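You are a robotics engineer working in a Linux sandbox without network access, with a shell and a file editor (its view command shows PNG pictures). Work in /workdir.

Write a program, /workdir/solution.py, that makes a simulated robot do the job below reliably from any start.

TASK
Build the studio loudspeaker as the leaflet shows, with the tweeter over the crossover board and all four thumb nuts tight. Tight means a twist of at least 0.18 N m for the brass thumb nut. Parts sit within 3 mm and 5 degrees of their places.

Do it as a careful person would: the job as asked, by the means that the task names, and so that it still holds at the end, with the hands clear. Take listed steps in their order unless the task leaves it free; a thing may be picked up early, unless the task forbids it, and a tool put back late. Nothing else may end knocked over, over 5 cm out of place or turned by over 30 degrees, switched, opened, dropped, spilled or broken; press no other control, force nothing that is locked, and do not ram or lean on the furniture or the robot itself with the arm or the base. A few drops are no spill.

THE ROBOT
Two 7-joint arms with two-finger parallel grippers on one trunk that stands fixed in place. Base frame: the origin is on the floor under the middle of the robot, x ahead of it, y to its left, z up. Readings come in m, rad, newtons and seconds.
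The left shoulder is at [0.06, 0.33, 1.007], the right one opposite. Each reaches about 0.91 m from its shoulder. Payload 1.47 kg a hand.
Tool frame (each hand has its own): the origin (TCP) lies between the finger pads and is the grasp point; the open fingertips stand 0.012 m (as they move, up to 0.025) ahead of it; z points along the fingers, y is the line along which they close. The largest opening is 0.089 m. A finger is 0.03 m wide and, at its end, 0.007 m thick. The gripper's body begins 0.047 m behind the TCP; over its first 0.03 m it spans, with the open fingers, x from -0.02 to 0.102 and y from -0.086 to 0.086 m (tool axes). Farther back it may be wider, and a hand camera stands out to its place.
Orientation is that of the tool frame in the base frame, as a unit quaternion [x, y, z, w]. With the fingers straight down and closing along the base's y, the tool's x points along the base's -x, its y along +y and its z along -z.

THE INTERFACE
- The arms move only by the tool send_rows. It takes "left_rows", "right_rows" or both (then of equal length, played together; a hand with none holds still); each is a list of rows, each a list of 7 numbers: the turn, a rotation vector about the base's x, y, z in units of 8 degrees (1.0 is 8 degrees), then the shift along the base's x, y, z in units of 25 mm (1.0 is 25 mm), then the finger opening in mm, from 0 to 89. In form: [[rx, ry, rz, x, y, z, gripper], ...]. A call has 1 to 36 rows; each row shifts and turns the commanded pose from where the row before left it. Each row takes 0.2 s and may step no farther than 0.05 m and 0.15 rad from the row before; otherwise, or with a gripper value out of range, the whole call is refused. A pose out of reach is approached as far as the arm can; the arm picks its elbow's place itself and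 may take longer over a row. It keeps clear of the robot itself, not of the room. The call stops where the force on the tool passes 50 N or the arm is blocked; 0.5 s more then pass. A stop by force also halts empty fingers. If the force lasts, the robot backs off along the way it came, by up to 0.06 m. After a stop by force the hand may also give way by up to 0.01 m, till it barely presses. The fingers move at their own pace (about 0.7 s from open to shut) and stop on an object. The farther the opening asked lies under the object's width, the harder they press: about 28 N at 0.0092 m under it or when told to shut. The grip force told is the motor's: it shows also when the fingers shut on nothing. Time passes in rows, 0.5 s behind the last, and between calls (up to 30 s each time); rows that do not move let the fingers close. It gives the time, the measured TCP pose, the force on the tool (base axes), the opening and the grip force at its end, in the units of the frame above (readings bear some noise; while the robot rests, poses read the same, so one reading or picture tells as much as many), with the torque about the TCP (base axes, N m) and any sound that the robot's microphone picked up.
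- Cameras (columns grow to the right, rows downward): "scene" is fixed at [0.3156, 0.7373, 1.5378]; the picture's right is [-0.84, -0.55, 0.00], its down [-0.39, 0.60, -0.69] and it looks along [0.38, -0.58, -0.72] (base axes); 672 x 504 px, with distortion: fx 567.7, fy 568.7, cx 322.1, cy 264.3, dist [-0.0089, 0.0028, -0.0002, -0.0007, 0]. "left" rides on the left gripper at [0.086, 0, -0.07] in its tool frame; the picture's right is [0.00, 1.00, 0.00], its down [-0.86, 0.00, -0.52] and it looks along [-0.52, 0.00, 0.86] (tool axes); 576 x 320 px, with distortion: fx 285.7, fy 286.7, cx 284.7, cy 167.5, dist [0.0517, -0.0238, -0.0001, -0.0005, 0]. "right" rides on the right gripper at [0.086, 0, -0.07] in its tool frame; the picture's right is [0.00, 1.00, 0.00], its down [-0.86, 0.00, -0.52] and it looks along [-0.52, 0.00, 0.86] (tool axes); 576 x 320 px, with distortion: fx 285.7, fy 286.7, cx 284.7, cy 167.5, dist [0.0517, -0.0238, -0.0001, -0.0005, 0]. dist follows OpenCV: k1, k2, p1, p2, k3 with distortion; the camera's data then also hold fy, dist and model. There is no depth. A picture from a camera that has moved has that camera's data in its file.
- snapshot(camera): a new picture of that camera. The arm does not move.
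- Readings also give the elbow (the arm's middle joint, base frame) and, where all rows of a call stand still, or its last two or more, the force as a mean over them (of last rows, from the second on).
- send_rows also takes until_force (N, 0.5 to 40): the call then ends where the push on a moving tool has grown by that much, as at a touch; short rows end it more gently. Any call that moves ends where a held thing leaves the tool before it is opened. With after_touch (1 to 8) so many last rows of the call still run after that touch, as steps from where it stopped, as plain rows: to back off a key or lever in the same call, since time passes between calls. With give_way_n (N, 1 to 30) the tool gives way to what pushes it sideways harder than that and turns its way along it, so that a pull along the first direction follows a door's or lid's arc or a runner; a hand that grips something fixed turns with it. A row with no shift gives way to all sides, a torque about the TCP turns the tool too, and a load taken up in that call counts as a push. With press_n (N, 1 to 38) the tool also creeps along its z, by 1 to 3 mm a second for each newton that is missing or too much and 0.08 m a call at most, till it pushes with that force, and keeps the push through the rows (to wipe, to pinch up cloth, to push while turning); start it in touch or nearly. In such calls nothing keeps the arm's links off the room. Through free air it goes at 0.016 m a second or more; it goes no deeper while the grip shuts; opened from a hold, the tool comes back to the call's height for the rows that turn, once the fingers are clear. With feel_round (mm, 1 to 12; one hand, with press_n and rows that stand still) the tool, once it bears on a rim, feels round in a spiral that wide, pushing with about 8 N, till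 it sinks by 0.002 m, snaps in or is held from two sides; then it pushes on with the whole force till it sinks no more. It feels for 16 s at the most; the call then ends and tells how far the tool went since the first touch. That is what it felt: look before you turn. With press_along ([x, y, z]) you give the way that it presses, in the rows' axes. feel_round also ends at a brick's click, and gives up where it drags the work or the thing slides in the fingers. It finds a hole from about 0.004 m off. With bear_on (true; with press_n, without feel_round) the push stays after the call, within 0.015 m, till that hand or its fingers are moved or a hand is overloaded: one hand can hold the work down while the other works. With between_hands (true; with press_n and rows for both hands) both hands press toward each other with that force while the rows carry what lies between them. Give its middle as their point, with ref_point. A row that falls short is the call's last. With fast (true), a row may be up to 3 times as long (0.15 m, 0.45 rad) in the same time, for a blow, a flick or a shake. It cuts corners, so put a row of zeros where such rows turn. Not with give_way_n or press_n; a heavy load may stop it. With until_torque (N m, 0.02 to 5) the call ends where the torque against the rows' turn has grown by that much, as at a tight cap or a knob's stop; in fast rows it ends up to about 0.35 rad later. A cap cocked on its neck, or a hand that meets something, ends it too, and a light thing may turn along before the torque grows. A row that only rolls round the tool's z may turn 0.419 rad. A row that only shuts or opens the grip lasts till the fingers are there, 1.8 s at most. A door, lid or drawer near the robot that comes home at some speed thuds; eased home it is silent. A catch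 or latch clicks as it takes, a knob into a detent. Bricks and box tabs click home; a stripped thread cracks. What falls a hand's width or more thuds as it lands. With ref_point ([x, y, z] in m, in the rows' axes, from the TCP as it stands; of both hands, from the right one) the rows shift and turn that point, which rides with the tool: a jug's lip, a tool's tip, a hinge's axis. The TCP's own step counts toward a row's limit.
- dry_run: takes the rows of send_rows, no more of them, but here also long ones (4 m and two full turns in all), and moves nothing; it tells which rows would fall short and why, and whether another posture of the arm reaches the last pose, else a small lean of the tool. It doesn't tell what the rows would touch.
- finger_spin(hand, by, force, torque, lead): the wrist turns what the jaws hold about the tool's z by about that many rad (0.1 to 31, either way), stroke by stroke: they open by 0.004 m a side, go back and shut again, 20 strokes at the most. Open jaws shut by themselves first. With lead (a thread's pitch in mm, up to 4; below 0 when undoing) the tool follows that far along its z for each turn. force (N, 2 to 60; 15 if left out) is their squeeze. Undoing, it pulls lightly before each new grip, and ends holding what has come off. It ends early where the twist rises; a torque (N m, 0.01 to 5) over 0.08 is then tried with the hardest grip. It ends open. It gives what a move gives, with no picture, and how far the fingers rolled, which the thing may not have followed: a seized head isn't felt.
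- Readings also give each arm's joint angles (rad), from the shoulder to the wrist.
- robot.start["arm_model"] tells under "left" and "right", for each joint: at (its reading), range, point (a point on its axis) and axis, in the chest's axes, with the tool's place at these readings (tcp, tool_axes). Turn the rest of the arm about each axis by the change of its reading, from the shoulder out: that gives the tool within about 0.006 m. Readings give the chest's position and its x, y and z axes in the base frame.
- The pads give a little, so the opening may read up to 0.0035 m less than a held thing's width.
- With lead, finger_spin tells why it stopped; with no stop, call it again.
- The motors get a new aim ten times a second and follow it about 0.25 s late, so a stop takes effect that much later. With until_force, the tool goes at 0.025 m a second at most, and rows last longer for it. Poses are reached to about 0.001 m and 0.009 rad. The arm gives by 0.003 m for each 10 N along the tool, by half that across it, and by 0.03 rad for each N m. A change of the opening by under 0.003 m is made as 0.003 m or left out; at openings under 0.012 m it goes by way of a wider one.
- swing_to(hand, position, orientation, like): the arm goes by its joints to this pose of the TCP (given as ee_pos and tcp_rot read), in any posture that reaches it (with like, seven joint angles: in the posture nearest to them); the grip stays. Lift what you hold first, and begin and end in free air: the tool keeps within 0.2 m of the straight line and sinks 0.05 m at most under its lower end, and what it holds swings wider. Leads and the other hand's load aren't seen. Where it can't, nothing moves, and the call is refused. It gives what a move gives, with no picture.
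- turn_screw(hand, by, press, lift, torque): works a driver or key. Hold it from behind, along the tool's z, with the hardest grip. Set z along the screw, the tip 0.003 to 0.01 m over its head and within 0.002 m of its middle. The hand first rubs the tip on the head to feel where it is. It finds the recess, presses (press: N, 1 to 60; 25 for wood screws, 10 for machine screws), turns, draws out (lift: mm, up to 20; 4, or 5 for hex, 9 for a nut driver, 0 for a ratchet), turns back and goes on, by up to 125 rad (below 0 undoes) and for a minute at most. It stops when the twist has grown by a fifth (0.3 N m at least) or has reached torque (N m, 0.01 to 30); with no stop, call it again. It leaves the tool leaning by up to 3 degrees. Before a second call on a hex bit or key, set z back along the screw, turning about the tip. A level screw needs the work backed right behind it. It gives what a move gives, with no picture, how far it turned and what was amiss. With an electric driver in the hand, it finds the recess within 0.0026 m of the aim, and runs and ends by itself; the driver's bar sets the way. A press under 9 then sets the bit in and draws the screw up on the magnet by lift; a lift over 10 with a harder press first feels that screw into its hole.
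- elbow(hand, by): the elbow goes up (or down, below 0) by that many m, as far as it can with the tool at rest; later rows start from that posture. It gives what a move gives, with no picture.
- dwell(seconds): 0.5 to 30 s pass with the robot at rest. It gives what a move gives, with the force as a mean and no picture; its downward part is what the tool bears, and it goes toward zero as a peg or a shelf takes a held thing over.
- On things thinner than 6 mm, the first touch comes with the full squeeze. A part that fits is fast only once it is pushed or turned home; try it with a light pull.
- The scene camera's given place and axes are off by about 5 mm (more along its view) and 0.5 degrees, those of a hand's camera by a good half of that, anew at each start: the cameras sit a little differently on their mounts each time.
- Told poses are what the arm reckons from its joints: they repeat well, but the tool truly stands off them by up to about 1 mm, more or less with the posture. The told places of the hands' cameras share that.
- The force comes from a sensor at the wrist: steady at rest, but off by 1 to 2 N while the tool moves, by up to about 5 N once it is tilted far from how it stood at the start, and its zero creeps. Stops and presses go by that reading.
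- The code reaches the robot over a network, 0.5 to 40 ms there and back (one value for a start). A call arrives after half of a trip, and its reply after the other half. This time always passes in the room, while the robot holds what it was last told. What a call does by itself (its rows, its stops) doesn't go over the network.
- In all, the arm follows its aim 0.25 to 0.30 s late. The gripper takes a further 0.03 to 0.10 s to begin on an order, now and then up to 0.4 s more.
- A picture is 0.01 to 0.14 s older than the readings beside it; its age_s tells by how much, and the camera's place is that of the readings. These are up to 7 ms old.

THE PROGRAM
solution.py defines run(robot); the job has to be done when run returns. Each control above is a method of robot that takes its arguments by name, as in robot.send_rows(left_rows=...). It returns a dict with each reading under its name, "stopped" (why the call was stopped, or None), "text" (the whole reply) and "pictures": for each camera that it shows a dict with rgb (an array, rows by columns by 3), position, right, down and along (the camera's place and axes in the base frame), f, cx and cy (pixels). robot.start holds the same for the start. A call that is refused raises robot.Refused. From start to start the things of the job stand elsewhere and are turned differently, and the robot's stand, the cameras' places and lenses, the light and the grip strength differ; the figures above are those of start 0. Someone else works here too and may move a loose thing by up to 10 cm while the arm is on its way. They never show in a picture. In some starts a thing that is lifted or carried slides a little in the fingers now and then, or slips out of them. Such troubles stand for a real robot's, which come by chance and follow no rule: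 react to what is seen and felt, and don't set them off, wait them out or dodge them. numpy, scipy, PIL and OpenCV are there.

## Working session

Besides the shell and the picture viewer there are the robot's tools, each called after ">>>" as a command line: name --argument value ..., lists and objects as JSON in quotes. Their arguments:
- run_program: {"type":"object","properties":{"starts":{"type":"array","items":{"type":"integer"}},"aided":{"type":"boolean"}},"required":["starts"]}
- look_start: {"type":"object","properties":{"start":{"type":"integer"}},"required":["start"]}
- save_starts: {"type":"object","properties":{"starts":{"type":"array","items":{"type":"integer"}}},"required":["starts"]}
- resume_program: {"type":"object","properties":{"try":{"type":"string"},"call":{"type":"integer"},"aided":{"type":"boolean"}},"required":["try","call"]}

Start 0 reads:
t: 0.0
left_ee_pos: [0.3967, 0.2383, 1.0669]
left_tcp_rot: [0.0, 1.0, 0.0, 0.001]
left_ft_force: [0.0, 0.0, 0.0]
left_wrist_torque: [0.0, 0.0, 0.0]
left_opening: 0.0888
left_grip_force: 0.1
left_joint angles: [1.438, -0.756, -0.805, 2.147, -0.518, 1.573, -2.353]
left_elbow: [0.0749, 0.508, 1.2451]
right_ee_pos: [0.4442, -0.1282, 1.0562]
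right_tcp_rot: [0.0, 1.0, 0.0, -0.001]
right_ft_force: [0.0, 0.0, 0.0]
right_wrist_torque: [0.0, 0.0, 0.0]
right_opening: 0.0888
right_grip_force: 0.1
right_joint angles: [0.88, -0.164, -0.363, 1.95, -0.059, 1.346, -2.608]
right_elbow: [0.0752, -0.3421, 1.3039]
chest position: [-0.0, 0.0, 1.0069]
chest axes: [[1.0, -0.0004, 0.0], [0.0004, 1.0, 0.0], [0.0, 0.0, 1.0]]
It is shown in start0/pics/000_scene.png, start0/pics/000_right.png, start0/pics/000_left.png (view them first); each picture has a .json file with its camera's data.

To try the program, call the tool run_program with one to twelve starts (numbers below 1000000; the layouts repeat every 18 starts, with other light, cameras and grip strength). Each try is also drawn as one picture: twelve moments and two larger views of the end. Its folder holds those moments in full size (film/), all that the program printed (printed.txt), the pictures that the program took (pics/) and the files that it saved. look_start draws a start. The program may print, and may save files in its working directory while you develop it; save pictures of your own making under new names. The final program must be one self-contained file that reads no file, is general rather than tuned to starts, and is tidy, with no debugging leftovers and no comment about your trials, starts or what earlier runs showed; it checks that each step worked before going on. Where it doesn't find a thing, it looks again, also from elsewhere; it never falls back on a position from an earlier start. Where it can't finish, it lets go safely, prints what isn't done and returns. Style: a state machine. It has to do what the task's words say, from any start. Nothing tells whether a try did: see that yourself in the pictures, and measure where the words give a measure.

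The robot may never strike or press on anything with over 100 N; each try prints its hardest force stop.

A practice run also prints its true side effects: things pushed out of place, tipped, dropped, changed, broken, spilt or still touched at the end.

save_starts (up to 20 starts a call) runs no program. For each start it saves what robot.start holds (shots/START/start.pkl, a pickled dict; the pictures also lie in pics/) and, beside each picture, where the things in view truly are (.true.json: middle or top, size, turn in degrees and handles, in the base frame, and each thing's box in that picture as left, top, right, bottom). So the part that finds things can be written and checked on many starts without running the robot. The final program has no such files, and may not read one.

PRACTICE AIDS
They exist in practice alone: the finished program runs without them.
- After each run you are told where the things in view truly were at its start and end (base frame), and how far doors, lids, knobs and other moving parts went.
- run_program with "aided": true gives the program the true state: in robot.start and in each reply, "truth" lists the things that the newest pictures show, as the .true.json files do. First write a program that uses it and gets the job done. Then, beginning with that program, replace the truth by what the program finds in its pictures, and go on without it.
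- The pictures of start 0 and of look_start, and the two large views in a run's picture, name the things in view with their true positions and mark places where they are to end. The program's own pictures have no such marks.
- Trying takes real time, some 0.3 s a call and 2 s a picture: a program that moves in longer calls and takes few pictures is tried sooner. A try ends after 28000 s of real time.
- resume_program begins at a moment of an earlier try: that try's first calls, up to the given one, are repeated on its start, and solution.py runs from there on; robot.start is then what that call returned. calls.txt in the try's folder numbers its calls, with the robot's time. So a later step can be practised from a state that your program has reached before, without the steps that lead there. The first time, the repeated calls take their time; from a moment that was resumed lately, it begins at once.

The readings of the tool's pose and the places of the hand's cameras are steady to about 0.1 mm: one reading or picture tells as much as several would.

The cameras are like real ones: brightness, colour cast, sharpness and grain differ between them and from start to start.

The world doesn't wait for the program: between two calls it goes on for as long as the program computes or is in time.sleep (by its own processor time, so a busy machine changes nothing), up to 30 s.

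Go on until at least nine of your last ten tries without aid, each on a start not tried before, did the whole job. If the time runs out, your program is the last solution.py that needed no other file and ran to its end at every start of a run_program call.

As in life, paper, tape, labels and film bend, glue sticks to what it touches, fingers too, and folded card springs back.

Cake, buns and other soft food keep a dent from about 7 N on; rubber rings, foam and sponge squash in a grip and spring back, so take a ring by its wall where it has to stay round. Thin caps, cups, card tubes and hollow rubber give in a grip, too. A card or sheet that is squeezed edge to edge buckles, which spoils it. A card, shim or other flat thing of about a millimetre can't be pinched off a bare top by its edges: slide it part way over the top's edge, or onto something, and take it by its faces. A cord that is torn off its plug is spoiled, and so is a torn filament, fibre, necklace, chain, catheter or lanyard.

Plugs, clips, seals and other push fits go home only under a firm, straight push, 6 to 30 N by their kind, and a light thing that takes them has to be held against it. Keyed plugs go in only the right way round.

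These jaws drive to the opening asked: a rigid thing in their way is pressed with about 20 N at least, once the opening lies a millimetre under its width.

```bash
cd /workdir; ls -laR . | head -50; cat start0/pics/*.json
```

```text
.:
total 16
drwxr-xr-x  4 agent agent 4096 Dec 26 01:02 .
drwxr-xr-x 22 root  root  4096 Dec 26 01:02 ..
drwxr-xr-x  2 agent agent 4096 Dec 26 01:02 pics
drwxr-xr-x  3 agent agent 4096 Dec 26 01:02 start0

./pics:
total 8
drwxr-xr-x 2 agent agent 4096 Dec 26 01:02 .
drwxr-xr-x 4 agent agent 4096 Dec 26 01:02 ..

./start0:
total 12
drwxr-xr-x 3 agent agent 4096 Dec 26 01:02 .
drwxr-xr-x 4 agent agent 4096 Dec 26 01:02 ..
drwxr-xr-x 2 agent agent 4096 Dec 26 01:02 pics

./start0/pics:
total 1016
drwxr-xr-x 2 agent agent   4096 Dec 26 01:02 .
drwxr-xr-x 3 agent agent   4096 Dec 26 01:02 ..
-rw-r--r-- 1 agent agent    276 Jan  1  1970 000_left.json
-rw-r--r-- 1 agent agent 262529 Jan  1  1970 000_left.png
-rw-r--r-- 1 agent agent    276 Jan  1  1970 000_right.json
-rw-r--r-- 1 agent agent 253168 Jan  1  1970 000_right.png
-rw-r--r-- 1 agent agent    279 Jan  1  1970 000_scene.json
-rw-r--r-- 1 agent agent 497118 Jan  1  1970 000_scene.png
{"position": [0.3099, 0.2371, 1.1358], "right": [-0.0005, 1.0, -0.0004], "down": [0.8551, 0.0007, 0.5185], "along": [0.5185, -0.0001, -0.8551], "f": 285.7, "cx": 284.7, "cy": 167.5, "fy": 286.7, "dist": [0.0517, -0.0238, -0.0001, -0.0005, 0], "model": "radial", "age_s": 0.02}{"position": [0.3578, -0.128, 1.1273], "right": [0.0003, 1.0, -0.0016], "down": [0.8564, 0.0006, 0.5162], "along": [0.5162, -0.0016, -0.8564], "f": 285.7, "cx": 284.7, "cy": 167.5, "fy": 286.7, "dist": [0.0517, -0.0238, -0.0001, -0.0005, 0], "model": "radial", "age_s": 0.045}{"position": [0.3156, 0.7373, 1.5378], "right": [-0.8373, -0.5468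, 0.0], "down": [-0.3935, 0.6025, -0.6944], "along": [0.3797, -0.5814, -0.7196], "f": 567.7, "cx": 322.1, "cy": 264.3, "fy": 568.7, "dist": [-0.0089, 0.0028, -0.0002, -0.0007, 0], "model": "radial", "age_s": 0.083}
```

View /workdir/start0/pics/000_scene.png

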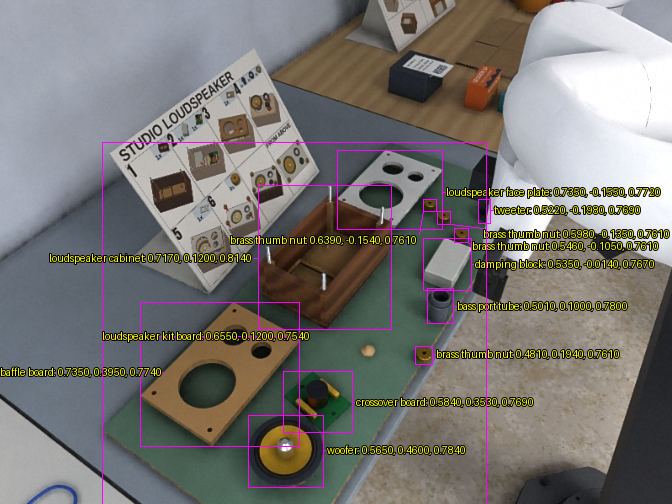

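View /workdir/start0/pics/000_left.png

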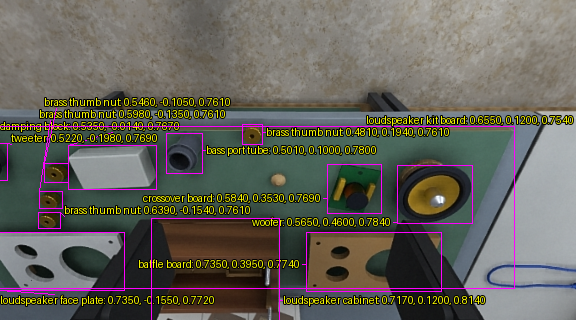

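View /workdir/start0/pics/000_right.png

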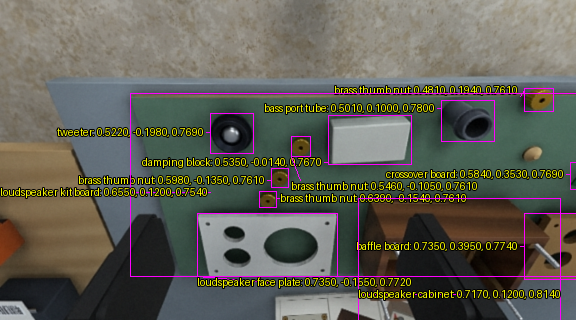

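>>> save_starts --starts '[0,1,2,3,4,5,6,7,8,9,10,11,12,13,14,15,16,17]'

```text
shots/0: start.pkl, pics/000_scene.true.json, pics/000_right.true.json, pics/000_left.true.json
shots/1: start.pkl, pics/000_scene.true.json, pics/000_right.true.json, pics/000_left.true.json
shots/2: start.pkl, pics/000_scene.true.json, pics/000_right.true.json, pics/000_left.true.json
shots/3: start.pkl, pics/000_scene.true.json, pics/000_right.true.json, pics/000_left.true.json
shots/4: start.pkl, pics/000_scene.true.json, pics/000_right.true.json, pics/000_left.true.json
shots/5: start.pkl, pics/000_scene.true.json, pics/000_right.true.json, pics/000_left.true.json
shots/6: start.pkl, pics/000_scene.true.json, pics/000_right.true.json, pics/000_left.true.json
shots/7: start.pkl, pics/000_scene.true.json, pics/000_right.true.json, pics/000_left.true.json
shots/8: start.pkl, pics/000_scene.true.json, pics/000_right.true.json, pics/000_left.true.json
shots/9: start.pkl, pics/000_scene.true.json, pics/000_right.true.json, pics/000_left.true.json
shots/10: start.pkl, pics/000_scene.true.json, pics/000_right.true.json, pics/000_left.true.json
shots/11: start.pkl, pics/000_scene.true.json, pics/000_right.true.json, pics/000_left.true.json
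shots/12: start.pkl, pics/000_scene.true.json, pics/000_right.true.json, pics/000_left.true.json
shots/13: start.pkl, pics/000_scene.true.json, pics/000_right.true.json, pics/000_left.true.json
shots/14: start.pkl, pics/000_scene.true.json, pics/000_right.true.json, pics/000_left.true.json
shots/15: start.pkl, pics/000_scene.true.json, pics/000_right.true.json, pics/000_left.true.json
shots/16: start.pkl, pics/000_scene.true.json, pics/000_right.true.json, pics/000_left.true.json
shots/17: start.pkl, pics/000_scene.true.json, pics/000_right.true.json, pics/000_left.true.json
```

```bash
cd /workdir; ls -R shots | head -40; nproc; free -g; python3 -c "import cv2, scipy, numpy, PIL; print(cv2.__version__, scipy.__version__, numpy.__version__, PIL.__version__)"; python3 --version; pip list 2>/dev/null
```

```text
shots:
0
1
10
11
12
13
14
15
16
17
2
3
4
5
6
7
8
9

shots/0:
pics
start.pkl

shots/0/pics:
000_left.json
000_left.png
000_left.true.json
000_right.json
000_right.png
000_right.true.json
000_scene.json
000_scene.png
000_scene.true.json

shots/1:
pics
start.pkl

shots/1/pics:
2
               total        used        free      shared  buff/cache   available
Mem:               3           0           3           0           0           3
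Swap:              0           0           0
4.12.0 1.16.1 2.3.5 12.3.0
Python 3.13.15
```

```bash
cd /workdir; cat shots/0/pics/000_scene.true.json; echo; python3 -c "
import pickle
d=pickle.load(open('shots/0/start.pkl','rb'))
for k,v in d.items():
    if k=='pictures':
        for c,p in v.items(): print(c,{a:(b if a!='rgb' else b.shape) for a,b in p.items()})
    else: print(k,':',v)
"
```

```text
{"time_s": 0.0, "things": [{"name": "crossover board", "centre": [0.584, 0.353, 0.769], "size": [0.064, 0.086, 0.034], "yaw": 79.0, "tilt": 0, "foot_top_z": [0.752, 0.786], "box": [283, 371, 352, 432]}, {"name": "damping block", "centre": [0.535, -0.014, 0.767], "size": [0.056, 0.1, 0.03], "yaw": 3.0, "tilt": 0, "foot_top_z": [0.752, 0.782], "box": [423, 238, 471, 290]}, {"name": "baffle board", "centre": [0.735, 0.395, 0.774], "size": [0.22, 0.14, 0.012], "yaw": -90.0, "tilt": 0, "foot_top_z": [0.768, 0.78], "box": [140, 302, 299, 446]}, {"name": "woofer", "centre": [0.565, 0.46, 0.784], "size": [0.104, 0.104, 0.064], "yaw": -90.0, "tilt": 0, "foot_top_z": [0.752, 0.816], "box": [248, 415, 323, 487]}, {"name": "tweeter", "centre": [0.522, -0.198, 0.769], "size": [0.056, 0.056, 0.035], "yaw": 51.0, "tilt": 0, "foot_top_z": [0.752, 0.787], "box": [478, 199, 490, 223]}, {"name": "bass port tube", "centre": [0.501, 0.1, 0.78], "size": [0.042, 0.042, 0.057], "yaw": -31.0, "tilt": 0, "foot_top_z": [0.752, 0.809], "box": [427, 288, 453, 323]}, {"name": "loudspeaker face plate", "centre": [0.735, -0.155, 0.772], "size": [0.22, 0.14, 0.008], "yaw": -90.0, "tilt": 0, "foot_top_z": [0.768, 0.776], "box": [337, 150, 442, 229]}, {"name": "brass thumb nut", "centre": [0.639, -0.154, 0.761], "size": [0.026, 0.025, 0.018], "yaw": 0.0, "tilt": 0, "foot_top_z": [0.752, 0.77], "box": [423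, 199, 436, 211]}, {"name": "brass thumb nut", "centre": [0.598, -0.135, 0.761], "size": [0.026, 0.025, 0.018], "yaw": -88.0, "tilt": 0, "foot_top_z": [0.752, 0.77], "box": [437, 211, 450, 224]}, {"name": "brass thumb nut", "centre": [0.481, 0.194, 0.761], "size": [0.026, 0.025, 0.018], "yaw": 178.0, "tilt": 0, "foot_top_z": [0.752, 0.77], "box": [415, 346, 432, 364]}, {"name": "brass thumb nut", "centre": [0.546, -0.105, 0.761], "size": [0.026, 0.025, 0.018], "yaw": 139.0, "tilt": 0, "foot_top_z": [0.752, 0.77], "box": [454, 228, 468, 242]}, {"name": "loudspeaker kit board", "centre": [0.655, 0.12, 0.754], "size": [0.9, 0.35, 0.028], "yaw": -90.0, "tilt": 0, "foot_top_z": [0.74, 0.768], "box": [102, 142, 486, 530]}, {"name": "loudspeaker cabinet", "centre": [0.717, 0.12, 0.814], "size": [0.22, 0.14, 0.124], "yaw": -90.0, "tilt": 0, "foot_top_z": [0.752, 0.876], "box": [258, 185, 391, 329]}]}
stopped : None
text : t: 0.0
left_ee_pos: [0.3967, 0.2383, 1.0669]
left_tcp_rot: [0.0, 1.0, 0.0, 0.001]
left_ft_force: [0.0, 0.0, 0.0]
left_wrist_torque: [0.0, 0.0, 0.0]
left_opening: 0.0888
left_grip_force: 0.1
left_joint angles: [1.438, -0.756, -0.805, 2.147, -0.518, 1.573, -2.353]
left_elbow: [0.0749, 0.508, 1.2451]
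right_ee_pos: [0.4442, -0.1282, 1.0562]
right_tcp_rot: [0.0, 1.0, 0.0, -0.001]
right_ft_force: [0.0, 0.0, 0.0]
right_wrist_torque: [0.0, 0.0, 0.0]
right_opening: 0.0888
right_grip_force: 0.1
right_joint angles: [0.88, -0.164, -0.363, 1.95, -0.059, 1.346, -2.608]
right_elbow: [0.0752, -0.3421, 1.3039]
chest position: [-0.0, 0.0, 1.0069]
chest axes: [[1.0, -0.0004, 0.0], [0.0004, 1.0, 0.0], [0.0, 0.0, 1.0]]
t : 0.0
left_ee_pos : [0.3967, 0.2383, 1.0669]
left_tcp_rot : [0.0, 1.0, 0.0, 0.001]
left_ft_force : [0.0, 0.0, 0.0]
left_wrist_torque : [0.0, 0.0, 0.0]
left_opening : 0.0888
left_grip_force : 0.1
left_joint angles : [1.438, -0.756, -0.805, 2.147, -0.518, 1.573, -2.353]
left_elbow : [0.0749, 0.508, 1.2451]
right_ee_pos : [0.4442, -0.1282, 1.0562]
right_tcp_rot : [0.0, 1.0, 0.0, -0.001]
right_ft_force : [0.0, 0.0, 0.0]
right_wrist_torque : [0.0, 0.0, 0.0]
right_opening : 0.0888
right_grip_force : 0.1
right_joint angles : [0.88, -0.164, -0.363, 1.95, -0.059, 1.346, -2.608]
right_elbow : [0.0752, -0.3421, 1.3039]
chest position : [-0.0, 0.0, 1.0069]
chest axes : [[1.0, -0.0004, 0.0], [0.0004, 1.0, 0.0], [0.0, 0.0, 1.0]]
scene {'position': array([0.3156, 0.7373, 1.5378]), 'right': array([-0.8373, -0.5468,  0.    ]), 'down': array([-0.3935,  0.6025, -0.6944]), 'along': array([ 0.3797, -0.5814, -0.7196]), 'f': 567.7, 'cx': 322.1, 'cy': 264.3, 'fy': 568.7, 'dist': array([-0.0089,  0.0028, -0.0002, -0.0007,  0.    ]), 'model': 'radial', 'age_s': 0.083, 'rgb': (504, 672, 3)}
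right {'position': array([ 0.3578, -0.128 ,  1.1273]), 'right': array([ 3.0e-04,  1.0e+00, -1.6e-03]), 'down': array([8.564e-01, 6.000e-04, 5.162e-01]), 'along': array([ 0.5162, -0.0016, -0.8564]), 'f': 285.7, 'cx': 284.7, 'cy': 167.5, 'fy': 286.7, 'dist': array([ 0.0517, -0.0238, -0.0001, -0.0005,  0.    ]), 'model': 'radial', 'age_s': 0.045, 'rgb': (320, 576, 3)}
left {'position': array([0.3099, 0.2371, 1.1358]), 'right': array([-5.e-04,  1.e+00, -4.e-04]), 'down': array([8.551e-01, 7.000e-04, 5.185e-01]), 'along': array([ 5.185e-01, -1.000e-04, -8.551e-01]), 'f': 285.7, 'cx': 284.7, 'cy': 167.5, 'fy': 286.7, 'dist': array([ 0.0517, -0.0238, -0.0001, -0.0005,  0.    ]), 'model': 'radial', 'age_s': 0.02, 'rgb': (320, 576, 3)}
arm_model : {'left': {'at': [1.43745, -0.75625, -0.8046, 2.14641, -0.51854, 1.57307, -2.35218], 'range': [[-3.05433, 3.05433], [-2.02458, 2.05949], [-3.05433, 3.05433], [-0.05236, 3.15905], [-3.05433, 3.05433], [-1.65806, 3.10669], [-3.05433, 3.05433]], 'point': [[0.06, 0.33, 0.0], [0.06, 0.33, 0.0], [0.0333, 0.5293, 0.2131], [0.0743, 0.5081, 0.2381], [0.3428, 0.2923, 0.3066], [0.3428, 0.2923, 0.3066], [0.3965, 0.2384, 0.2096]], 'axis': [[0.0, 0.0, -1.0], [0.9911, 0.1329, 0.0], [0.0912, -0.6801, -0.7274], [0.6176, 0.6116, -0.4944], [-0.7049, 0.7093, -0.0032], [0.7093, 0.7049, 0.0014], [-0.0016, -0.0003, 1.0]], 'slides': [False, False, False, False, False, False, False], 'tcp': [0.3967, 0.2385, 0.0598], 'tool_axes': [[-1.0, -0.0009, -0.0016], [-0.0009, 1.0, 0.0003], [0.0016, 0.0003, -1.0]]}, 'right': {'at': [0.88, -0.16424, -0.36355, 1.95041, -0.05969, 1.34635, -2.60752], 'range': [[-3.05433, 3.05433], [-2.02458, 2.05949], [-3.05433, 3.05433], [-0.05236, 3.15905], [-3.05433, 3.05433], [-1.65806, 3.10669], [-3.05433, 3.05433]], 'point': [[0.06, -0.33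, 0.0], [0.06, -0.33, 0.0], [0.0295, -0.3669, 0.2891], [0.0747, -0.3415, 0.2971], [0.3793, -0.1667, 0.2959], [0.3793, -0.1667, 0.2959], [0.4446, -0.1281, 0.1988]], 'axis': [[0.0, 0.0, 1.0], [-0.7707, 0.6371, 0.0], [-0.1042, -0.126, 0.9865], [-0.4968, 0.8659, 0.0582], [0.8389, 0.4963, -0.2236], [-0.5092, 0.8607, 0.0], [-0.0009, -0.0006, -1.0]], 'slides': [False, False, False, False, False, False, False], 'tcp': [0.4444, -0.1282, 0.049], 'tool_axes': [[-1.0, -0.0001, 0.0009], [-0.0001, 1.0, -0.0006], [-0.0009, -0.0006, -1.0]]}}
```

View /workdir/shots/0/pics/000_scene.png

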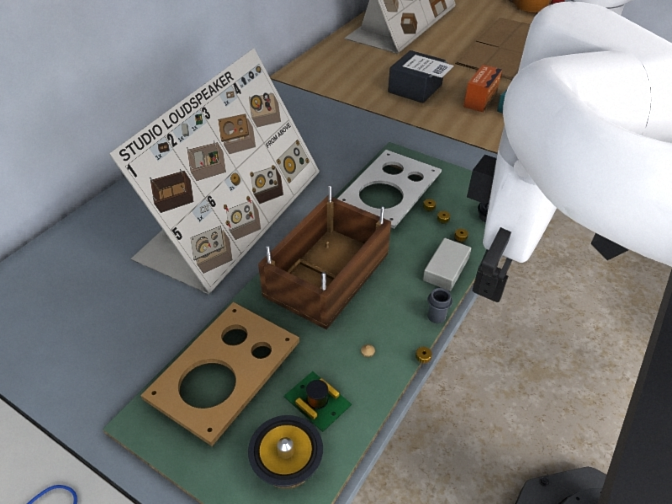

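```bash
cd /workdir; mkdir -p my; python3 -c "
import cv2, numpy as np, json
for g in range(3):
    ims=[cv2.imread(f'shots/{i}/pics/000_scene.png') for i in range(g*6,g*6+6)]
    for i,im in enumerate(ims): cv2.putText(im,str(g*6+i),(10,30),0,1,(0,0,255),2)
    m=np.vstack([np.hstack(ims[:3]),np.hstack(ims[3:])])
    cv2.imwrite(f'my/m{g}.png',m)
for i in range(18):
    T={}
    print('---',i)
    seen=[]
    for c in ['scene','left','right']:
        for t in json.load(open(f'shots/{i}/pics/000_{c}.true.json'))['things']:
            k=(t['name'],tuple(t['centre']))
            if k not in seen:
                seen.append(k); T[k]=t
    for k in sorted(T): t=T[k]; print('  ',t['name'].ljust(24),t['centre'],t['size'],t['yaw'],t['tilt'],t['foot_top_z'])
"
```

```text
--- 0
   baffle board             [0.735, 0.395, 0.774] [0.22, 0.14, 0.012] -90.0 0 [0.768, 0.78]
   bass port tube           [0.501, 0.1, 0.78] [0.042, 0.042, 0.057] -31.0 0 [0.752, 0.809]
   brass thumb nut          [0.481, 0.194, 0.761] [0.026, 0.025, 0.018] 178.0 0 [0.752, 0.77]
   brass thumb nut          [0.546, -0.105, 0.761] [0.026, 0.025, 0.018] 139.0 0 [0.752, 0.77]
   brass thumb nut          [0.598, -0.135, 0.761] [0.026, 0.025, 0.018] -88.0 0 [0.752, 0.77]
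   brass thumb nut          [0.639, -0.154, 0.761] [0.026, 0.025, 0.018] 0.0 0 [0.752, 0.77]
   crossover board          [0.584, 0.353, 0.769] [0.064, 0.086, 0.034] 79.0 0 [0.752, 0.786]
   damping block            [0.535, -0.014, 0.767] [0.056, 0.1, 0.03] 3.0 0 [0.752, 0.782]
   loudspeaker cabinet      [0.717, 0.12, 0.814] [0.22, 0.14, 0.124] -90.0 0 [0.752, 0.876]
   loudspeaker face plate   [0.735, -0.155, 0.772] [0.22, 0.14, 0.008] -90.0 0 [0.768, 0.776]
   loudspeaker kit board    [0.655, 0.12, 0.754] [0.9, 0.35, 0.028] -90.0 0 [0.74, 0.768]
   tweeter                  [0.522, -0.198, 0.769] [0.056, 0.056, 0.035] 51.0 0 [0.752, 0.787]
   woofer                   [0.565, 0.46, 0.784] [0.104, 0.104, 0.064] -90.0 0 [0.752, 0.816]
--- 1
   baffle board             [0.735, 0.395, 0.774] [0.22, 0.14, 0.012] -90.0 0 [0.768, 0.78]
   bass port tube           [0.559, 0.13, 0.78] [0.042, 0.042, 0.057] 169.0 0 [0.752, 0.809]
   brass thumb nut          [0.53, 0.181, 0.761] [0.026, 0.025, 0.018] -176.0 0 [0.752, 0.77]
   brass thumb nut          [0.535, 0.064, 0.761] [0.026, 0.025, 0.018] -94.0 0 [0.752, 0.77]
   brass thumb nut          [0.564, -0.011, 0.761] [0.026, 0.025, 0.018] 148.0 0 [0.752, 0.77]
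   brass thumb nut          [0.595, -0.29, 0.761] [0.026, 0.025, 0.018] -57.0 0 [0.752, 0.77]
   crossover board          [0.563, 0.32, 0.769] [0.064, 0.086, 0.034] -90.0 0 [0.752, 0.786]
   damping block            [0.55, -0.114, 0.767] [0.056, 0.1, 0.03] 35.0 0 [0.752, 0.782]
   loudspeaker cabinet      [0.717, 0.12, 0.814] [0.22, 0.14, 0.124] -90.0 0 [0.752, 0.876]
   loudspeaker face plate   [0.735, -0.155, 0.772] [0.22, 0.14, 0.008] -90.0 0 [0.768, 0.776]
   loudspeaker kit board    [0.655, 0.12, 0.754] [0.9, 0.35, 0.028] -90.0 0 [0.74, 0.768]
   tweeter                  [0.521, -0.256, 0.769] [0.056, 0.056, 0.035] 6.0 0 [0.752, 0.787]
   woofer                   [0.578, 0.558, 0.784] [0.104, 0.104, 0.064] 56.0 0 [0.752, 0.816]
--- 2
   baffle board             [0.735, 0.245, 0.774] [0.22, 0.14, 0.012] -90.0 0 [0.768, 0.78]
   bass port tube           [0.488, -0.051, 0.78] [0.042, 0.042, 0.057] -11.0 0 [0.752, 0.809]
   brass thumb nut          [0.483, -0.235, 0.761] [0.026, 0.025, 0.018] -159.0 0 [0.752, 0.77]
   brass thumb nut          [0.492, -0.191, 0.761] [0.026, 0.025, 0.018] 8.0 0 [0.752, 0.77]
   brass thumb nut          [0.542, 0.025, 0.761] [0.026, 0.025, 0.018] -63.0 0 [0.752, 0.77]
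   crossover board          [0.583, -0.094, 0.769] [0.064, 0.086, 0.034] 168.0 0 [0.752, 0.786]
   damping block            [0.587, -0.244, 0.767] [0.056, 0.1, 0.03] -62.0 0 [0.752, 0.782]
   loudspeaker cabinet      [0.717, -0.03, 0.814] [0.22, 0.14, 0.124] -90.0 0 [0.752, 0.876]
   loudspeaker face plate   [0.735, -0.305, 0.772] [0.22, 0.14, 0.008] -90.0 0 [0.768, 0.776]
   loudspeaker kit board    [0.655, -0.03, 0.754] [0.9, 0.35, 0.028] -90.0 0 [0.74, 0.768]
   tweeter                  [0.579, -0.451, 0.769] [0.056, 0.056, 0.035] -84.0 0 [0.752, 0.787]
   woofer                   [0.527, 0.392, 0.784] [0.104, 0.104, 0.064] -106.0 0 [0.752, 0.816]
--- 3
   baffle board             [0.735, 0.295, 0.774] [0.22, 0.14, 0.012] -90.0 0 [0.768, 0.78]
   bass port tube           [0.521, 0.142, 0.78] [0.042, 0.042, 0.057] -154.0 0 [0.752, 0.809]
   brass thumb nut          [0.564, 0.047, 0.761] [0.026, 0.025, 0.018] 37.0 0 [0.752, 0.77]
   brass thumb nut          [0.589, 0.155, 0.761] [0.026, 0.025, 0.018] -115.0 0 [0.752, 0.77]
   brass thumb nut          [0.604, 0.261, 0.761] [0.026, 0.025, 0.018] 152.0 0 [0.752, 0.77]
   brass thumb nut          [0.618, -0.11, 0.761] [0.026, 0.025, 0.018] 3.0 0 [0.752, 0.77]
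   crossover board          [0.504, 0.233, 0.769] [0.064, 0.086, 0.034] 174.0 0 [0.752, 0.786]
   damping block            [0.535, -0.027, 0.767] [0.056, 0.1, 0.03] 79.0 0 [0.752, 0.782]
   loudspeaker cabinet      [0.717, 0.02, 0.814] [0.22, 0.14, 0.124] -90.0 0 [0.752, 0.876]
   loudspeaker face plate   [0.735, -0.255, 0.772] [0.22, 0.14, 0.008] -90.0 0 [0.768, 0.776]
   loudspeaker kit board    [0.655, 0.02, 0.754] [0.9, 0.35, 0.028] -90.0 0 [0.74, 0.768]
   tweeter                  [0.578, -0.363, 0.769] [0.056, 0.056, 0.035] 87.0 0 [0.752, 0.787]
   woofer                   [0.564, 0.439, 0.784] [0.104, 0.104, 0.064] 75.0 0 [0.752, 0.816]
--- 4
   baffle board             [0.735, 0.295, 0.774] [0.22, 0.14, 0.012] -90.0 0 [0.768, 0.78]
   bass port tube           [0.57, 0.054, 0.78] [0.042, 0.042, 0.057] 23.0 0 [0.752, 0.809]
   brass thumb nut          [0.487, 0.073, 0.761] [0.026, 0.025, 0.018] 65.0 0 [0.752, 0.77]
   brass thumb nut          [0.487, 0.172, 0.761] [0.026, 0.025, 0.018] 132.0 0 [0.752, 0.77]
   brass thumb nut          [0.512, -0.265, 0.761] [0.026, 0.025, 0.018] -118.0 0 [0.752, 0.77]
   brass thumb nut          [0.622, -0.145, 0.761] [0.026, 0.025, 0.018] 142.0 0 [0.752, 0.77]
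   crossover board          [0.563, 0.22, 0.769] [0.064, 0.086, 0.034] -90.0 0 [0.752, 0.786]
   damping block            [0.547, -0.141, 0.767] [0.056, 0.1, 0.03] 9.0 0 [0.752, 0.782]
   loudspeaker cabinet      [0.717, 0.02, 0.814] [0.22, 0.14, 0.124] -90.0 0 [0.752, 0.876]
   loudspeaker face plate   [0.735, -0.255, 0.772] [0.22, 0.14, 0.008] -90.0 0 [0.768, 0.776]
   loudspeaker kit board    [0.655, 0.02, 0.754] [0.9, 0.35, 0.028] -90.0 0 [0.74, 0.768]
   tweeter                  [0.619, -0.349, 0.769] [0.056, 0.056, 0.035] -3.0 0 [0.752, 0.787]
   woofer                   [0.516, 0.428, 0.784] [0.104, 0.104, 0.064] 126.0 0 [0.752, 0.816]
--- 5
   baffle board             [0.735, 0.295, 0.774] [0.22, 0.14, 0.012] -90.0 0 [0.768, 0.78]
   bass port tube           [0.486, -0.029, 0.78] [0.042, 0.042, 0.057] 21.0 0 [0.752, 0.809]
   brass thumb nut          [0.488, -0.099, 0.761] [0.026, 0.025, 0.018] -50.0 0 [0.752, 0.77]
   brass thumb nut          [0.546, 0.078, 0.761] [0.026, 0.025, 0.018] -123.0 0 [0.752, 0.77]
   brass thumb nut          [0.563, -0.064, 0.761] [0.026, 0.025, 0.018] 83.0 0 [0.752, 0.77]
   brass thumb nut          [0.617, -0.084, 0.761] [0.026, 0.025, 0.018] 25.0 0 [0.752, 0.77]
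   crossover board          [0.534, 0.278, 0.769] [0.064, 0.086, 0.034] -180.0 0 [0.752, 0.786]
   damping block            [0.533, -0.393, 0.767] [0.056, 0.1, 0.03] 45.0 0 [0.752, 0.782]
   loudspeaker cabinet      [0.717, 0.02, 0.814] [0.22, 0.14, 0.124] -90.0 0 [0.752, 0.876]
   loudspeaker face plate   [0.735, -0.255, 0.772] [0.22, 0.14, 0.008] -90.0 0 [0.768, 0.776]
   loudspeaker kit board    [0.655, 0.02, 0.754] [0.9, 0.35, 0.028] -90.0 0 [0.74, 0.768]
   tweeter                  [0.612, -0.285, 0.769] [0.056, 0.056, 0.035] -95.0 0 [0.752, 0.787]
   woofer                   [0.523, 0.434, 0.784] [0.104, 0.104, 0.064] -134.0 0 [0.752, 0.816]
--- 6
   baffle board             [0.735, 0.295, 0.774] [0.22, 0.14, 0.012] -90.0 0 [0.768, 0.78]
   bass port tube           [0.52, 0.135, 0.78] [0.042, 0.042, 0.057] -10.0 0 [0.752, 0.809]
   brass thumb nut          [0.483, -0.249, 0.761] [0.026, 0.025, 0.018] 132.0 0 [0.752, 0.77]
   brass thumb nut          [0.489, -0.036, 0.761] [0.026, 0.025, 0.018] -159.0 0 [0.752, 0.77]
   brass thumb nut          [0.523, -0.125, 0.761] [0.026, 0.025, 0.018] -99.0 0 [0.752, 0.77]
   brass thumb nut          [0.867, 0.048, 0.749] [0.026, 0.025, 0.018] -158.0 180 [0.74, 0.758]
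   crossover board          [0.572, 0.241, 0.769] [0.064, 0.086, 0.034] -40.0 0 [0.752, 0.786]
   damping block            [0.603, -0.339, 0.767] [0.056, 0.1, 0.03] -23.0 0 [0.752, 0.782]
   loudspeaker cabinet      [0.717, 0.02, 0.814] [0.22, 0.14, 0.124] -90.0 0 [0.752, 0.876]
   loudspeaker face plate   [0.735, -0.255, 0.772] [0.22, 0.14, 0.008] -90.0 0 [0.768, 0.776]
   loudspeaker kit board    [0.655, 0.02, 0.754] [0.9, 0.35, 0.028] -90.0 0 [0.74, 0.768]
   tweeter                  [0.498, -0.348, 0.769] [0.056, 0.056, 0.035] 123.0 0 [0.752, 0.787]
   woofer                   [0.544, 0.448, 0.784] [0.104, 0.104, 0.064] 119.0 0 [0.752, 0.816]
--- 7
   baffle board             [0.735, 0.345, 0.774] [0.22, 0.14, 0.012] -90.0 0 [0.768, 0.78]
   bass port tube           [0.828, 0.185, 0.78] [0.042, 0.042, 0.057] -175.0 0 [0.752, 0.809]
   brass thumb nut          [0.482, -0.237, 0.761] [0.026, 0.025, 0.018] -70.0 0 [0.752, 0.77]
   brass thumb nut          [0.485, -0.188, 0.761] [0.026, 0.025, 0.018] 123.0 0 [0.752, 0.77]
   brass thumb nut          [0.508, 0.039, 0.761] [0.026, 0.025, 0.018] 95.0 0 [0.752, 0.77]
   brass thumb nut          [0.58, 0.033, 0.761] [0.026, 0.025, 0.018] -46.0 0 [0.752, 0.77]
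   crossover board          [0.563, 0.27, 0.769] [0.064, 0.086, 0.034] -90.0 0 [0.752, 0.786]
   damping block            [0.527, -0.097, 0.767] [0.056, 0.1, 0.03] -116.0 0 [0.752, 0.782]
   loudspeaker face plate   [0.735, -0.205, 0.772] [0.22, 0.14, 0.008] -90.0 0 [0.768, 0.776]
   tweeter                  [0.612, -0.201, 0.769] [0.056, 0.056, 0.035] 147.0 0 [0.752, 0.787]
   woofer                   [0.565, 0.41, 0.784] [0.104, 0.104, 0.064] -90.0 0 [0.752, 0.816]
--- 8
   baffle board             [0.735, 0.345, 0.774] [0.22, 0.14, 0.012] -90.0 0 [0.768, 0.78]
   bass port tube           [0.59, 0.043, 0.78] [0.042, 0.042, 0.057] 78.0 0 [0.752, 0.809]
   brass thumb nut          [0.502, 0.143, 0.761] [0.026, 0.025, 0.018] -25.0 0 [0.752, 0.77]
   brass thumb nut          [0.526, 0.015, 0.761] [0.026, 0.025, 0.018] 162.0 0 [0.752, 0.77]
   brass thumb nut          [0.615, -0.196, 0.761] [0.026, 0.025, 0.018] 64.0 0 [0.752, 0.77]
   brass thumb nut          [0.844, 0.045, 0.752] [0.026, 0.025, 0.018] 86.0 90 [0.736, 0.769]
   crossover board          [0.509, 0.29, 0.769] [0.064, 0.086, 0.034] 169.0 0 [0.752, 0.786]
   damping block            [0.53, -0.246, 0.767] [0.056, 0.1, 0.03] 157.0 0 [0.752, 0.782]
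   loudspeaker cabinet      [0.717, 0.07, 0.814] [0.22, 0.14, 0.124] -90.0 0 [0.752, 0.876]
   loudspeaker face plate   [0.735, -0.205, 0.772] [0.22, 0.14, 0.008] -90.0 0 [0.768, 0.776]
   loudspeaker kit board    [0.655, 0.07, 0.754] [0.9, 0.35, 0.028] -90.0 0 [0.74, 0.768]
   tweeter                  [0.522, -0.051, 0.769] [0.056, 0.056, 0.035] 77.0 0 [0.752, 0.787]
   woofer                   [0.565, 0.41, 0.784] [0.104, 0.104, 0.064] -90.0 0 [0.752, 0.816]
--- 9
   baffle board             [0.735, 0.245, 0.774] [0.22, 0.14, 0.012] -90.0 0 [0.768, 0.78]
   bass port tube           [0.509, -0.048, 0.78] [0.042, 0.042, 0.057] 145.0 0 [0.752, 0.809]
   brass thumb nut          [0.506, 0.012, 0.761] [0.026, 0.025, 0.018] -139.0 0 [0.752, 0.77]
   brass thumb nut          [0.516, 0.282, 0.761] [0.026, 0.025, 0.018] -111.0 0 [0.752, 0.77]
   brass thumb nut          [0.592, -0.301, 0.761] [0.026, 0.025, 0.018] -39.0 0 [0.752, 0.77]
   brass thumb nut          [0.6, 0.01, 0.761] [0.026, 0.025, 0.018] 33.0 0 [0.752, 0.77]
   crossover board          [0.55, 0.186, 0.769] [0.064, 0.086, 0.034] 57.0 0 [0.752, 0.786]
   damping block            [0.536, -0.21, 0.767] [0.056, 0.1, 0.03] -149.0 0 [0.752, 0.782]
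   loudspeaker cabinet      [0.717, -0.03, 0.814] [0.22, 0.14, 0.124] -90.0 0 [0.752, 0.876]
   loudspeaker face plate   [0.735, -0.305, 0.772] [0.22, 0.14, 0.008] -90.0 0 [0.768, 0.776]
   loudspeaker kit board    [0.655, -0.03, 0.754] [0.9, 0.35, 0.028] -90.0 0 [0.74, 0.768]
   tweeter                  [0.52, -0.368, 0.769] [0.056, 0.056, 0.035] 81.0 0 [0.752, 0.787]
   woofer                   [0.571, 0.4, 0.784] [0.104, 0.104, 0.064] 121.0 0 [0.752, 0.816]
--- 10
   baffle board             [0.735, 0.195, 0.774] [0.22, 0.14, 0.012] -90.0 0 [0.768, 0.78]
   bass port tube           [0.488, 0.3, 0.78] [0.042, 0.042, 0.057] 61.0 0 [0.752, 0.809]
   brass thumb nut          [0.527, -0.085, 0.761] [0.026, 0.025, 0.018] -62.0 0 [0.752, 0.77]
   brass thumb nut          [0.549, -0.136, 0.761] [0.026, 0.025, 0.018] 165.0 0 [0.752, 0.77]
   brass thumb nut          [0.56, -0.217, 0.761] [0.026, 0.025, 0.018] -163.0 0 [0.752, 0.77]
   brass thumb nut          [0.826, -0.102, 0.761] [0.026, 0.025, 0.018] -108.0 0 [0.752, 0.77]
   crossover board          [0.546, 0.111, 0.769] [0.064, 0.086, 0.034] 76.0 0 [0.752, 0.786]
   damping block            [0.614, -0.362, 0.767] [0.056, 0.1, 0.03] -176.0 0 [0.752, 0.782]
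   loudspeaker face plate   [0.735, -0.355, 0.772] [0.22, 0.14, 0.008] -90.0 0 [0.768, 0.776]
   tweeter                  [0.522, -0.354, 0.769] [0.056, 0.056, 0.035] -6.0 0 [0.752, 0.787]
   woofer                   [0.589, 0.333, 0.784] [0.104, 0.104, 0.064] 83.0 0 [0.752, 0.816]
--- 11
   baffle board             [0.735, 0.295, 0.774] [0.22, 0.14, 0.012] -90.0 0 [0.768, 0.78]
   bass port tube           [0.599, 0.107, 0.78] [0.042, 0.042, 0.057] -105.0 0 [0.752, 0.809]
   brass thumb nut          [0.509, 0.09, 0.761] [0.026, 0.025, 0.018] -53.0 0 [0.752, 0.77]
   brass thumb nut          [0.509, 0.154, 0.761] [0.026, 0.025, 0.018] 64.0 0 [0.752, 0.77]
   brass thumb nut          [0.559, -0.009, 0.761] [0.026, 0.025, 0.018] 85.0 0 [0.752, 0.77]
   brass thumb nut          [0.595, -0.113, 0.761] [0.026, 0.025, 0.018] -84.0 0 [0.752, 0.77]
   crossover board          [0.578, 0.242, 0.769] [0.064, 0.086, 0.034] 60.0 0 [0.752, 0.786]
   damping block            [0.525, -0.198, 0.767] [0.056, 0.1, 0.03] -136.0 0 [0.752, 0.782]
   loudspeaker cabinet      [0.717, 0.02, 0.814] [0.22, 0.14, 0.124] -90.0 0 [0.752, 0.876]
   loudspeaker face plate   [0.735, -0.255, 0.772] [0.22, 0.14, 0.008] -90.0 0 [0.768, 0.776]
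   loudspeaker kit board    [0.655, 0.02, 0.754] [0.9, 0.35, 0.028] -90.0 0 [0.74, 0.768]
   tweeter                  [0.609, -0.348, 0.769] [0.056, 0.056, 0.035] -90.0 0 [0.752, 0.787]
   woofer                   [0.57, 0.429, 0.784] [0.104, 0.104, 0.064] -124.0 0 [0.752, 0.816]
--- 12
   baffle board             [0.735, 0.295, 0.774] [0.22, 0.14, 0.012] -90.0 0 [0.768, 0.78]
   bass port tube           [0.606, 0.033, 0.78] [0.042, 0.042, 0.057] -10.0 0 [0.752, 0.809]
   brass thumb nut          [0.487, -0.093, 0.761] [0.026, 0.025, 0.018] -6.0 0 [0.752, 0.77]
   brass thumb nut          [0.493, 0.07, 0.761] [0.026, 0.025, 0.018] -17.0 0 [0.752, 0.77]
   brass thumb nut          [0.564, -0.108, 0.761] [0.026, 0.025, 0.018] 159.0 0 [0.752, 0.77]
   brass thumb nut          [0.598, -0.047, 0.761] [0.026, 0.025, 0.018] -148.0 0 [0.752, 0.77]
   crossover board          [0.537, 0.238, 0.769] [0.064, 0.086, 0.034] 92.0 0 [0.752, 0.786]
   damping block            [0.531, -0.197, 0.767] [0.056, 0.1, 0.03] -58.0 0 [0.752, 0.782]
   loudspeaker face plate   [0.735, -0.255, 0.772] [0.22, 0.14, 0.008] -90.0 0 [0.768, 0.776]
   tweeter                  [0.583, -0.331, 0.769] [0.056, 0.056, 0.035] 57.0 0 [0.752, 0.787]
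   woofer                   [0.578, 0.459, 0.784] [0.104, 0.104, 0.064] 86.0 0 [0.752, 0.816]
--- 13
   baffle board             [0.735, 0.395, 0.774] [0.22, 0.14, 0.012] -90.0 0 [0.768, 0.78]
   bass port tube           [0.542, 0.058, 0.78] [0.042, 0.042, 0.057] -118.0 0 [0.752, 0.809]
   brass thumb nut          [0.481, 0.26, 0.761] [0.026, 0.025, 0.018] -156.0 0 [0.752, 0.77]
   brass thumb nut          [0.516, 0.204, 0.761] [0.026, 0.025, 0.018] -38.0 0 [0.752, 0.77]
   brass thumb nut          [0.592, 0.126, 0.761] [0.026, 0.025, 0.018] -106.0 0 [0.752, 0.77]
   brass thumb nut          [0.626, -0.14, 0.761] [0.026, 0.025, 0.018] 53.0 0 [0.752, 0.77]
   crossover board          [0.593, 0.307, 0.769] [0.064, 0.086, 0.034] 79.0 0 [0.752, 0.786]
   damping block            [0.535, -0.133, 0.767] [0.056, 0.1, 0.03] 45.0 0 [0.752, 0.782]
   loudspeaker face plate   [0.735, -0.155, 0.772] [0.22, 0.14, 0.008] -90.0 0 [0.768, 0.776]
   loudspeaker kit board    [0.655, 0.12, 0.754] [0.9, 0.35, 0.028] -90.0 0 [0.74, 0.768]
   tweeter                  [0.605, -0.29, 0.769] [0.056, 0.056, 0.035] -160.0 0 [0.752, 0.787]
   woofer                   [0.565, 0.46, 0.784] [0.104, 0.104, 0.064] -90.0 0 [0.752, 0.816]
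--- 14
   baffle board             [0.735, 0.245, 0.774] [0.22, 0.14, 0.012] -90.0 0 [0.768, 0.78]
   bass port tube           [0.517, 0.103, 0.78] [0.042, 0.042, 0.057] 93.0 0 [0.752, 0.809]
   brass thumb nut          [0.515, -0.079, 0.761] [0.026, 0.025, 0.018] -22.0 0 [0.752, 0.77]
   brass thumb nut          [0.531, -0.139, 0.761] [0.026, 0.025, 0.018] 125.0 0 [0.752, 0.77]
   brass thumb nut          [0.61, 0.09, 0.761] [0.026, 0.025, 0.018] 69.0 0 [0.752, 0.77]
   brass thumb nut          [0.636, 0.171, 0.761] [0.026, 0.025, 0.018] 87.0 0 [0.752, 0.77]
   crossover board          [0.563, 0.17, 0.769] [0.064, 0.086, 0.034] -90.0 0 [0.752, 0.786]
   damping block            [0.581, -0.254, 0.767] [0.056, 0.1, 0.03] 58.0 0 [0.752, 0.782]
   loudspeaker cabinet      [0.717, -0.03, 0.814] [0.22, 0.14, 0.124] -90.0 0 [0.752, 0.876]
   loudspeaker face plate   [0.735, -0.305, 0.772] [0.22, 0.14, 0.008] -90.0 0 [0.768, 0.776]
   loudspeaker kit board    [0.655, -0.03, 0.754] [0.9, 0.35, 0.028] -90.0 0 [0.74, 0.768]
   tweeter                  [0.6, -0.402, 0.769] [0.056, 0.056, 0.035] 19.0 0 [0.752, 0.787]
   woofer                   [0.565, 0.31, 0.784] [0.104, 0.104, 0.064] -90.0 0 [0.752, 0.816]
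--- 15
   baffle board             [0.735, 0.295, 0.774] [0.22, 0.14, 0.012] -90.0 0 [0.768, 0.78]
   bass port tube           [0.588, 0.069, 0.78] [0.042, 0.042, 0.057] -4.0 0 [0.752, 0.809]
   brass thumb nut          [0.501, 0.246, 0.761] [0.026, 0.025, 0.018] 170.0 0 [0.752, 0.77]
   brass thumb nut          [0.535, 0.035, 0.761] [0.026, 0.025, 0.018] 116.0 0 [0.752, 0.77]
   brass thumb nut          [0.536, -0.238, 0.761] [0.026, 0.025, 0.018] 108.0 0 [0.752, 0.77]
   brass thumb nut          [0.571, -0.118, 0.761] [0.026, 0.025, 0.018] 161.0 0 [0.752, 0.77]
   crossover board          [0.58, 0.24, 0.769] [0.064, 0.086, 0.034] -102.0 0 [0.752, 0.786]
   damping block            [0.56, -0.18, 0.767] [0.056, 0.1, 0.03] -90.0 0 [0.752, 0.782]
   loudspeaker cabinet      [0.717, 0.02, 0.814] [0.22, 0.14, 0.124] -90.0 0 [0.752, 0.876]
   loudspeaker face plate   [0.735, -0.255, 0.772] [0.22, 0.14, 0.008] -90.0 0 [0.768, 0.776]
   loudspeaker kit board    [0.655, 0.02, 0.754] [0.9, 0.35, 0.028] -90.0 0 [0.74, 0.768]
   tweeter                  [0.609, -0.288, 0.769] [0.056, 0.056, 0.035] -127.0 0 [0.752, 0.787]
   woofer                   [0.565, 0.36, 0.784] [0.104, 0.104, 0.064] -90.0 0 [0.752, 0.816]
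--- 16
   baffle board             [0.735, 0.295, 0.774] [0.22, 0.14, 0.012] -90.0 0 [0.768, 0.78]
   bass port tube           [0.6, 0.116, 0.78] [0.042, 0.042, 0.057] -144.0 0 [0.752, 0.809]
   brass thumb nut          [0.481, -0.13, 0.761] [0.026, 0.025, 0.018] -79.0 0 [0.752, 0.77]
   brass thumb nut          [0.502, 0.027, 0.761] [0.026, 0.025, 0.018] -171.0 0 [0.752, 0.77]
   brass thumb nut          [0.576, -0.103, 0.761] [0.026, 0.025, 0.018] 12.0 0 [0.752, 0.77]
   brass thumb nut          [0.825, -0.073, 0.761] [0.026, 0.025, 0.018] -67.0 0 [0.752, 0.77]
   crossover board          [0.521, 0.215, 0.769] [0.064, 0.086, 0.034] 65.0 0 [0.752, 0.786]
   damping block            [0.583, -0.408, 0.767] [0.056, 0.1, 0.03] 96.0 0 [0.752, 0.782]
   loudspeaker face plate   [0.735, -0.255, 0.772] [0.22, 0.14, 0.008] -90.0 0 [0.768, 0.776]
   tweeter                  [0.594, -0.297, 0.769] [0.056, 0.056, 0.035] 127.0 0 [0.752, 0.787]
   woofer                   [0.531, 0.454, 0.784] [0.104, 0.104, 0.064] 172.0 0 [0.752, 0.816]
--- 17
   baffle board             [0.735, 0.345, 0.774] [0.22, 0.14, 0.012] -90.0 0 [0.768, 0.78]
   bass port tube           [0.601, 0.371, 0.78] [0.042, 0.042, 0.057] 91.0 0 [0.752, 0.809]
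   brass thumb nut          [0.502, -0.265, 0.761] [0.026, 0.025, 0.018] 75.0 0 [0.752, 0.77]
   brass thumb nut          [0.579, 0.13, 0.761] [0.026, 0.025, 0.018] -170.0 0 [0.752, 0.77]
   brass thumb nut          [0.62, -0.172, 0.761] [0.026, 0.025, 0.018] 24.0 0 [0.752, 0.77]
   crossover board          [0.576, 0.249, 0.769] [0.064, 0.086, 0.034] 158.0 0 [0.752, 0.786]
   damping block            [0.515, 0.129, 0.767] [0.056, 0.1, 0.03] -177.0 0 [0.752, 0.782]
   loudspeaker face plate   [0.735, -0.205, 0.772] [0.22, 0.14, 0.008] -90.0 0 [0.768, 0.776]
   tweeter                  [0.594, -0.288, 0.769] [0.056, 0.056, 0.035] -135.0 0 [0.752, 0.787]
   woofer                   [0.553, 0.49, 0.784] [0.104, 0.104, 0.064] -5.0 0 [0.752, 0.816]
```

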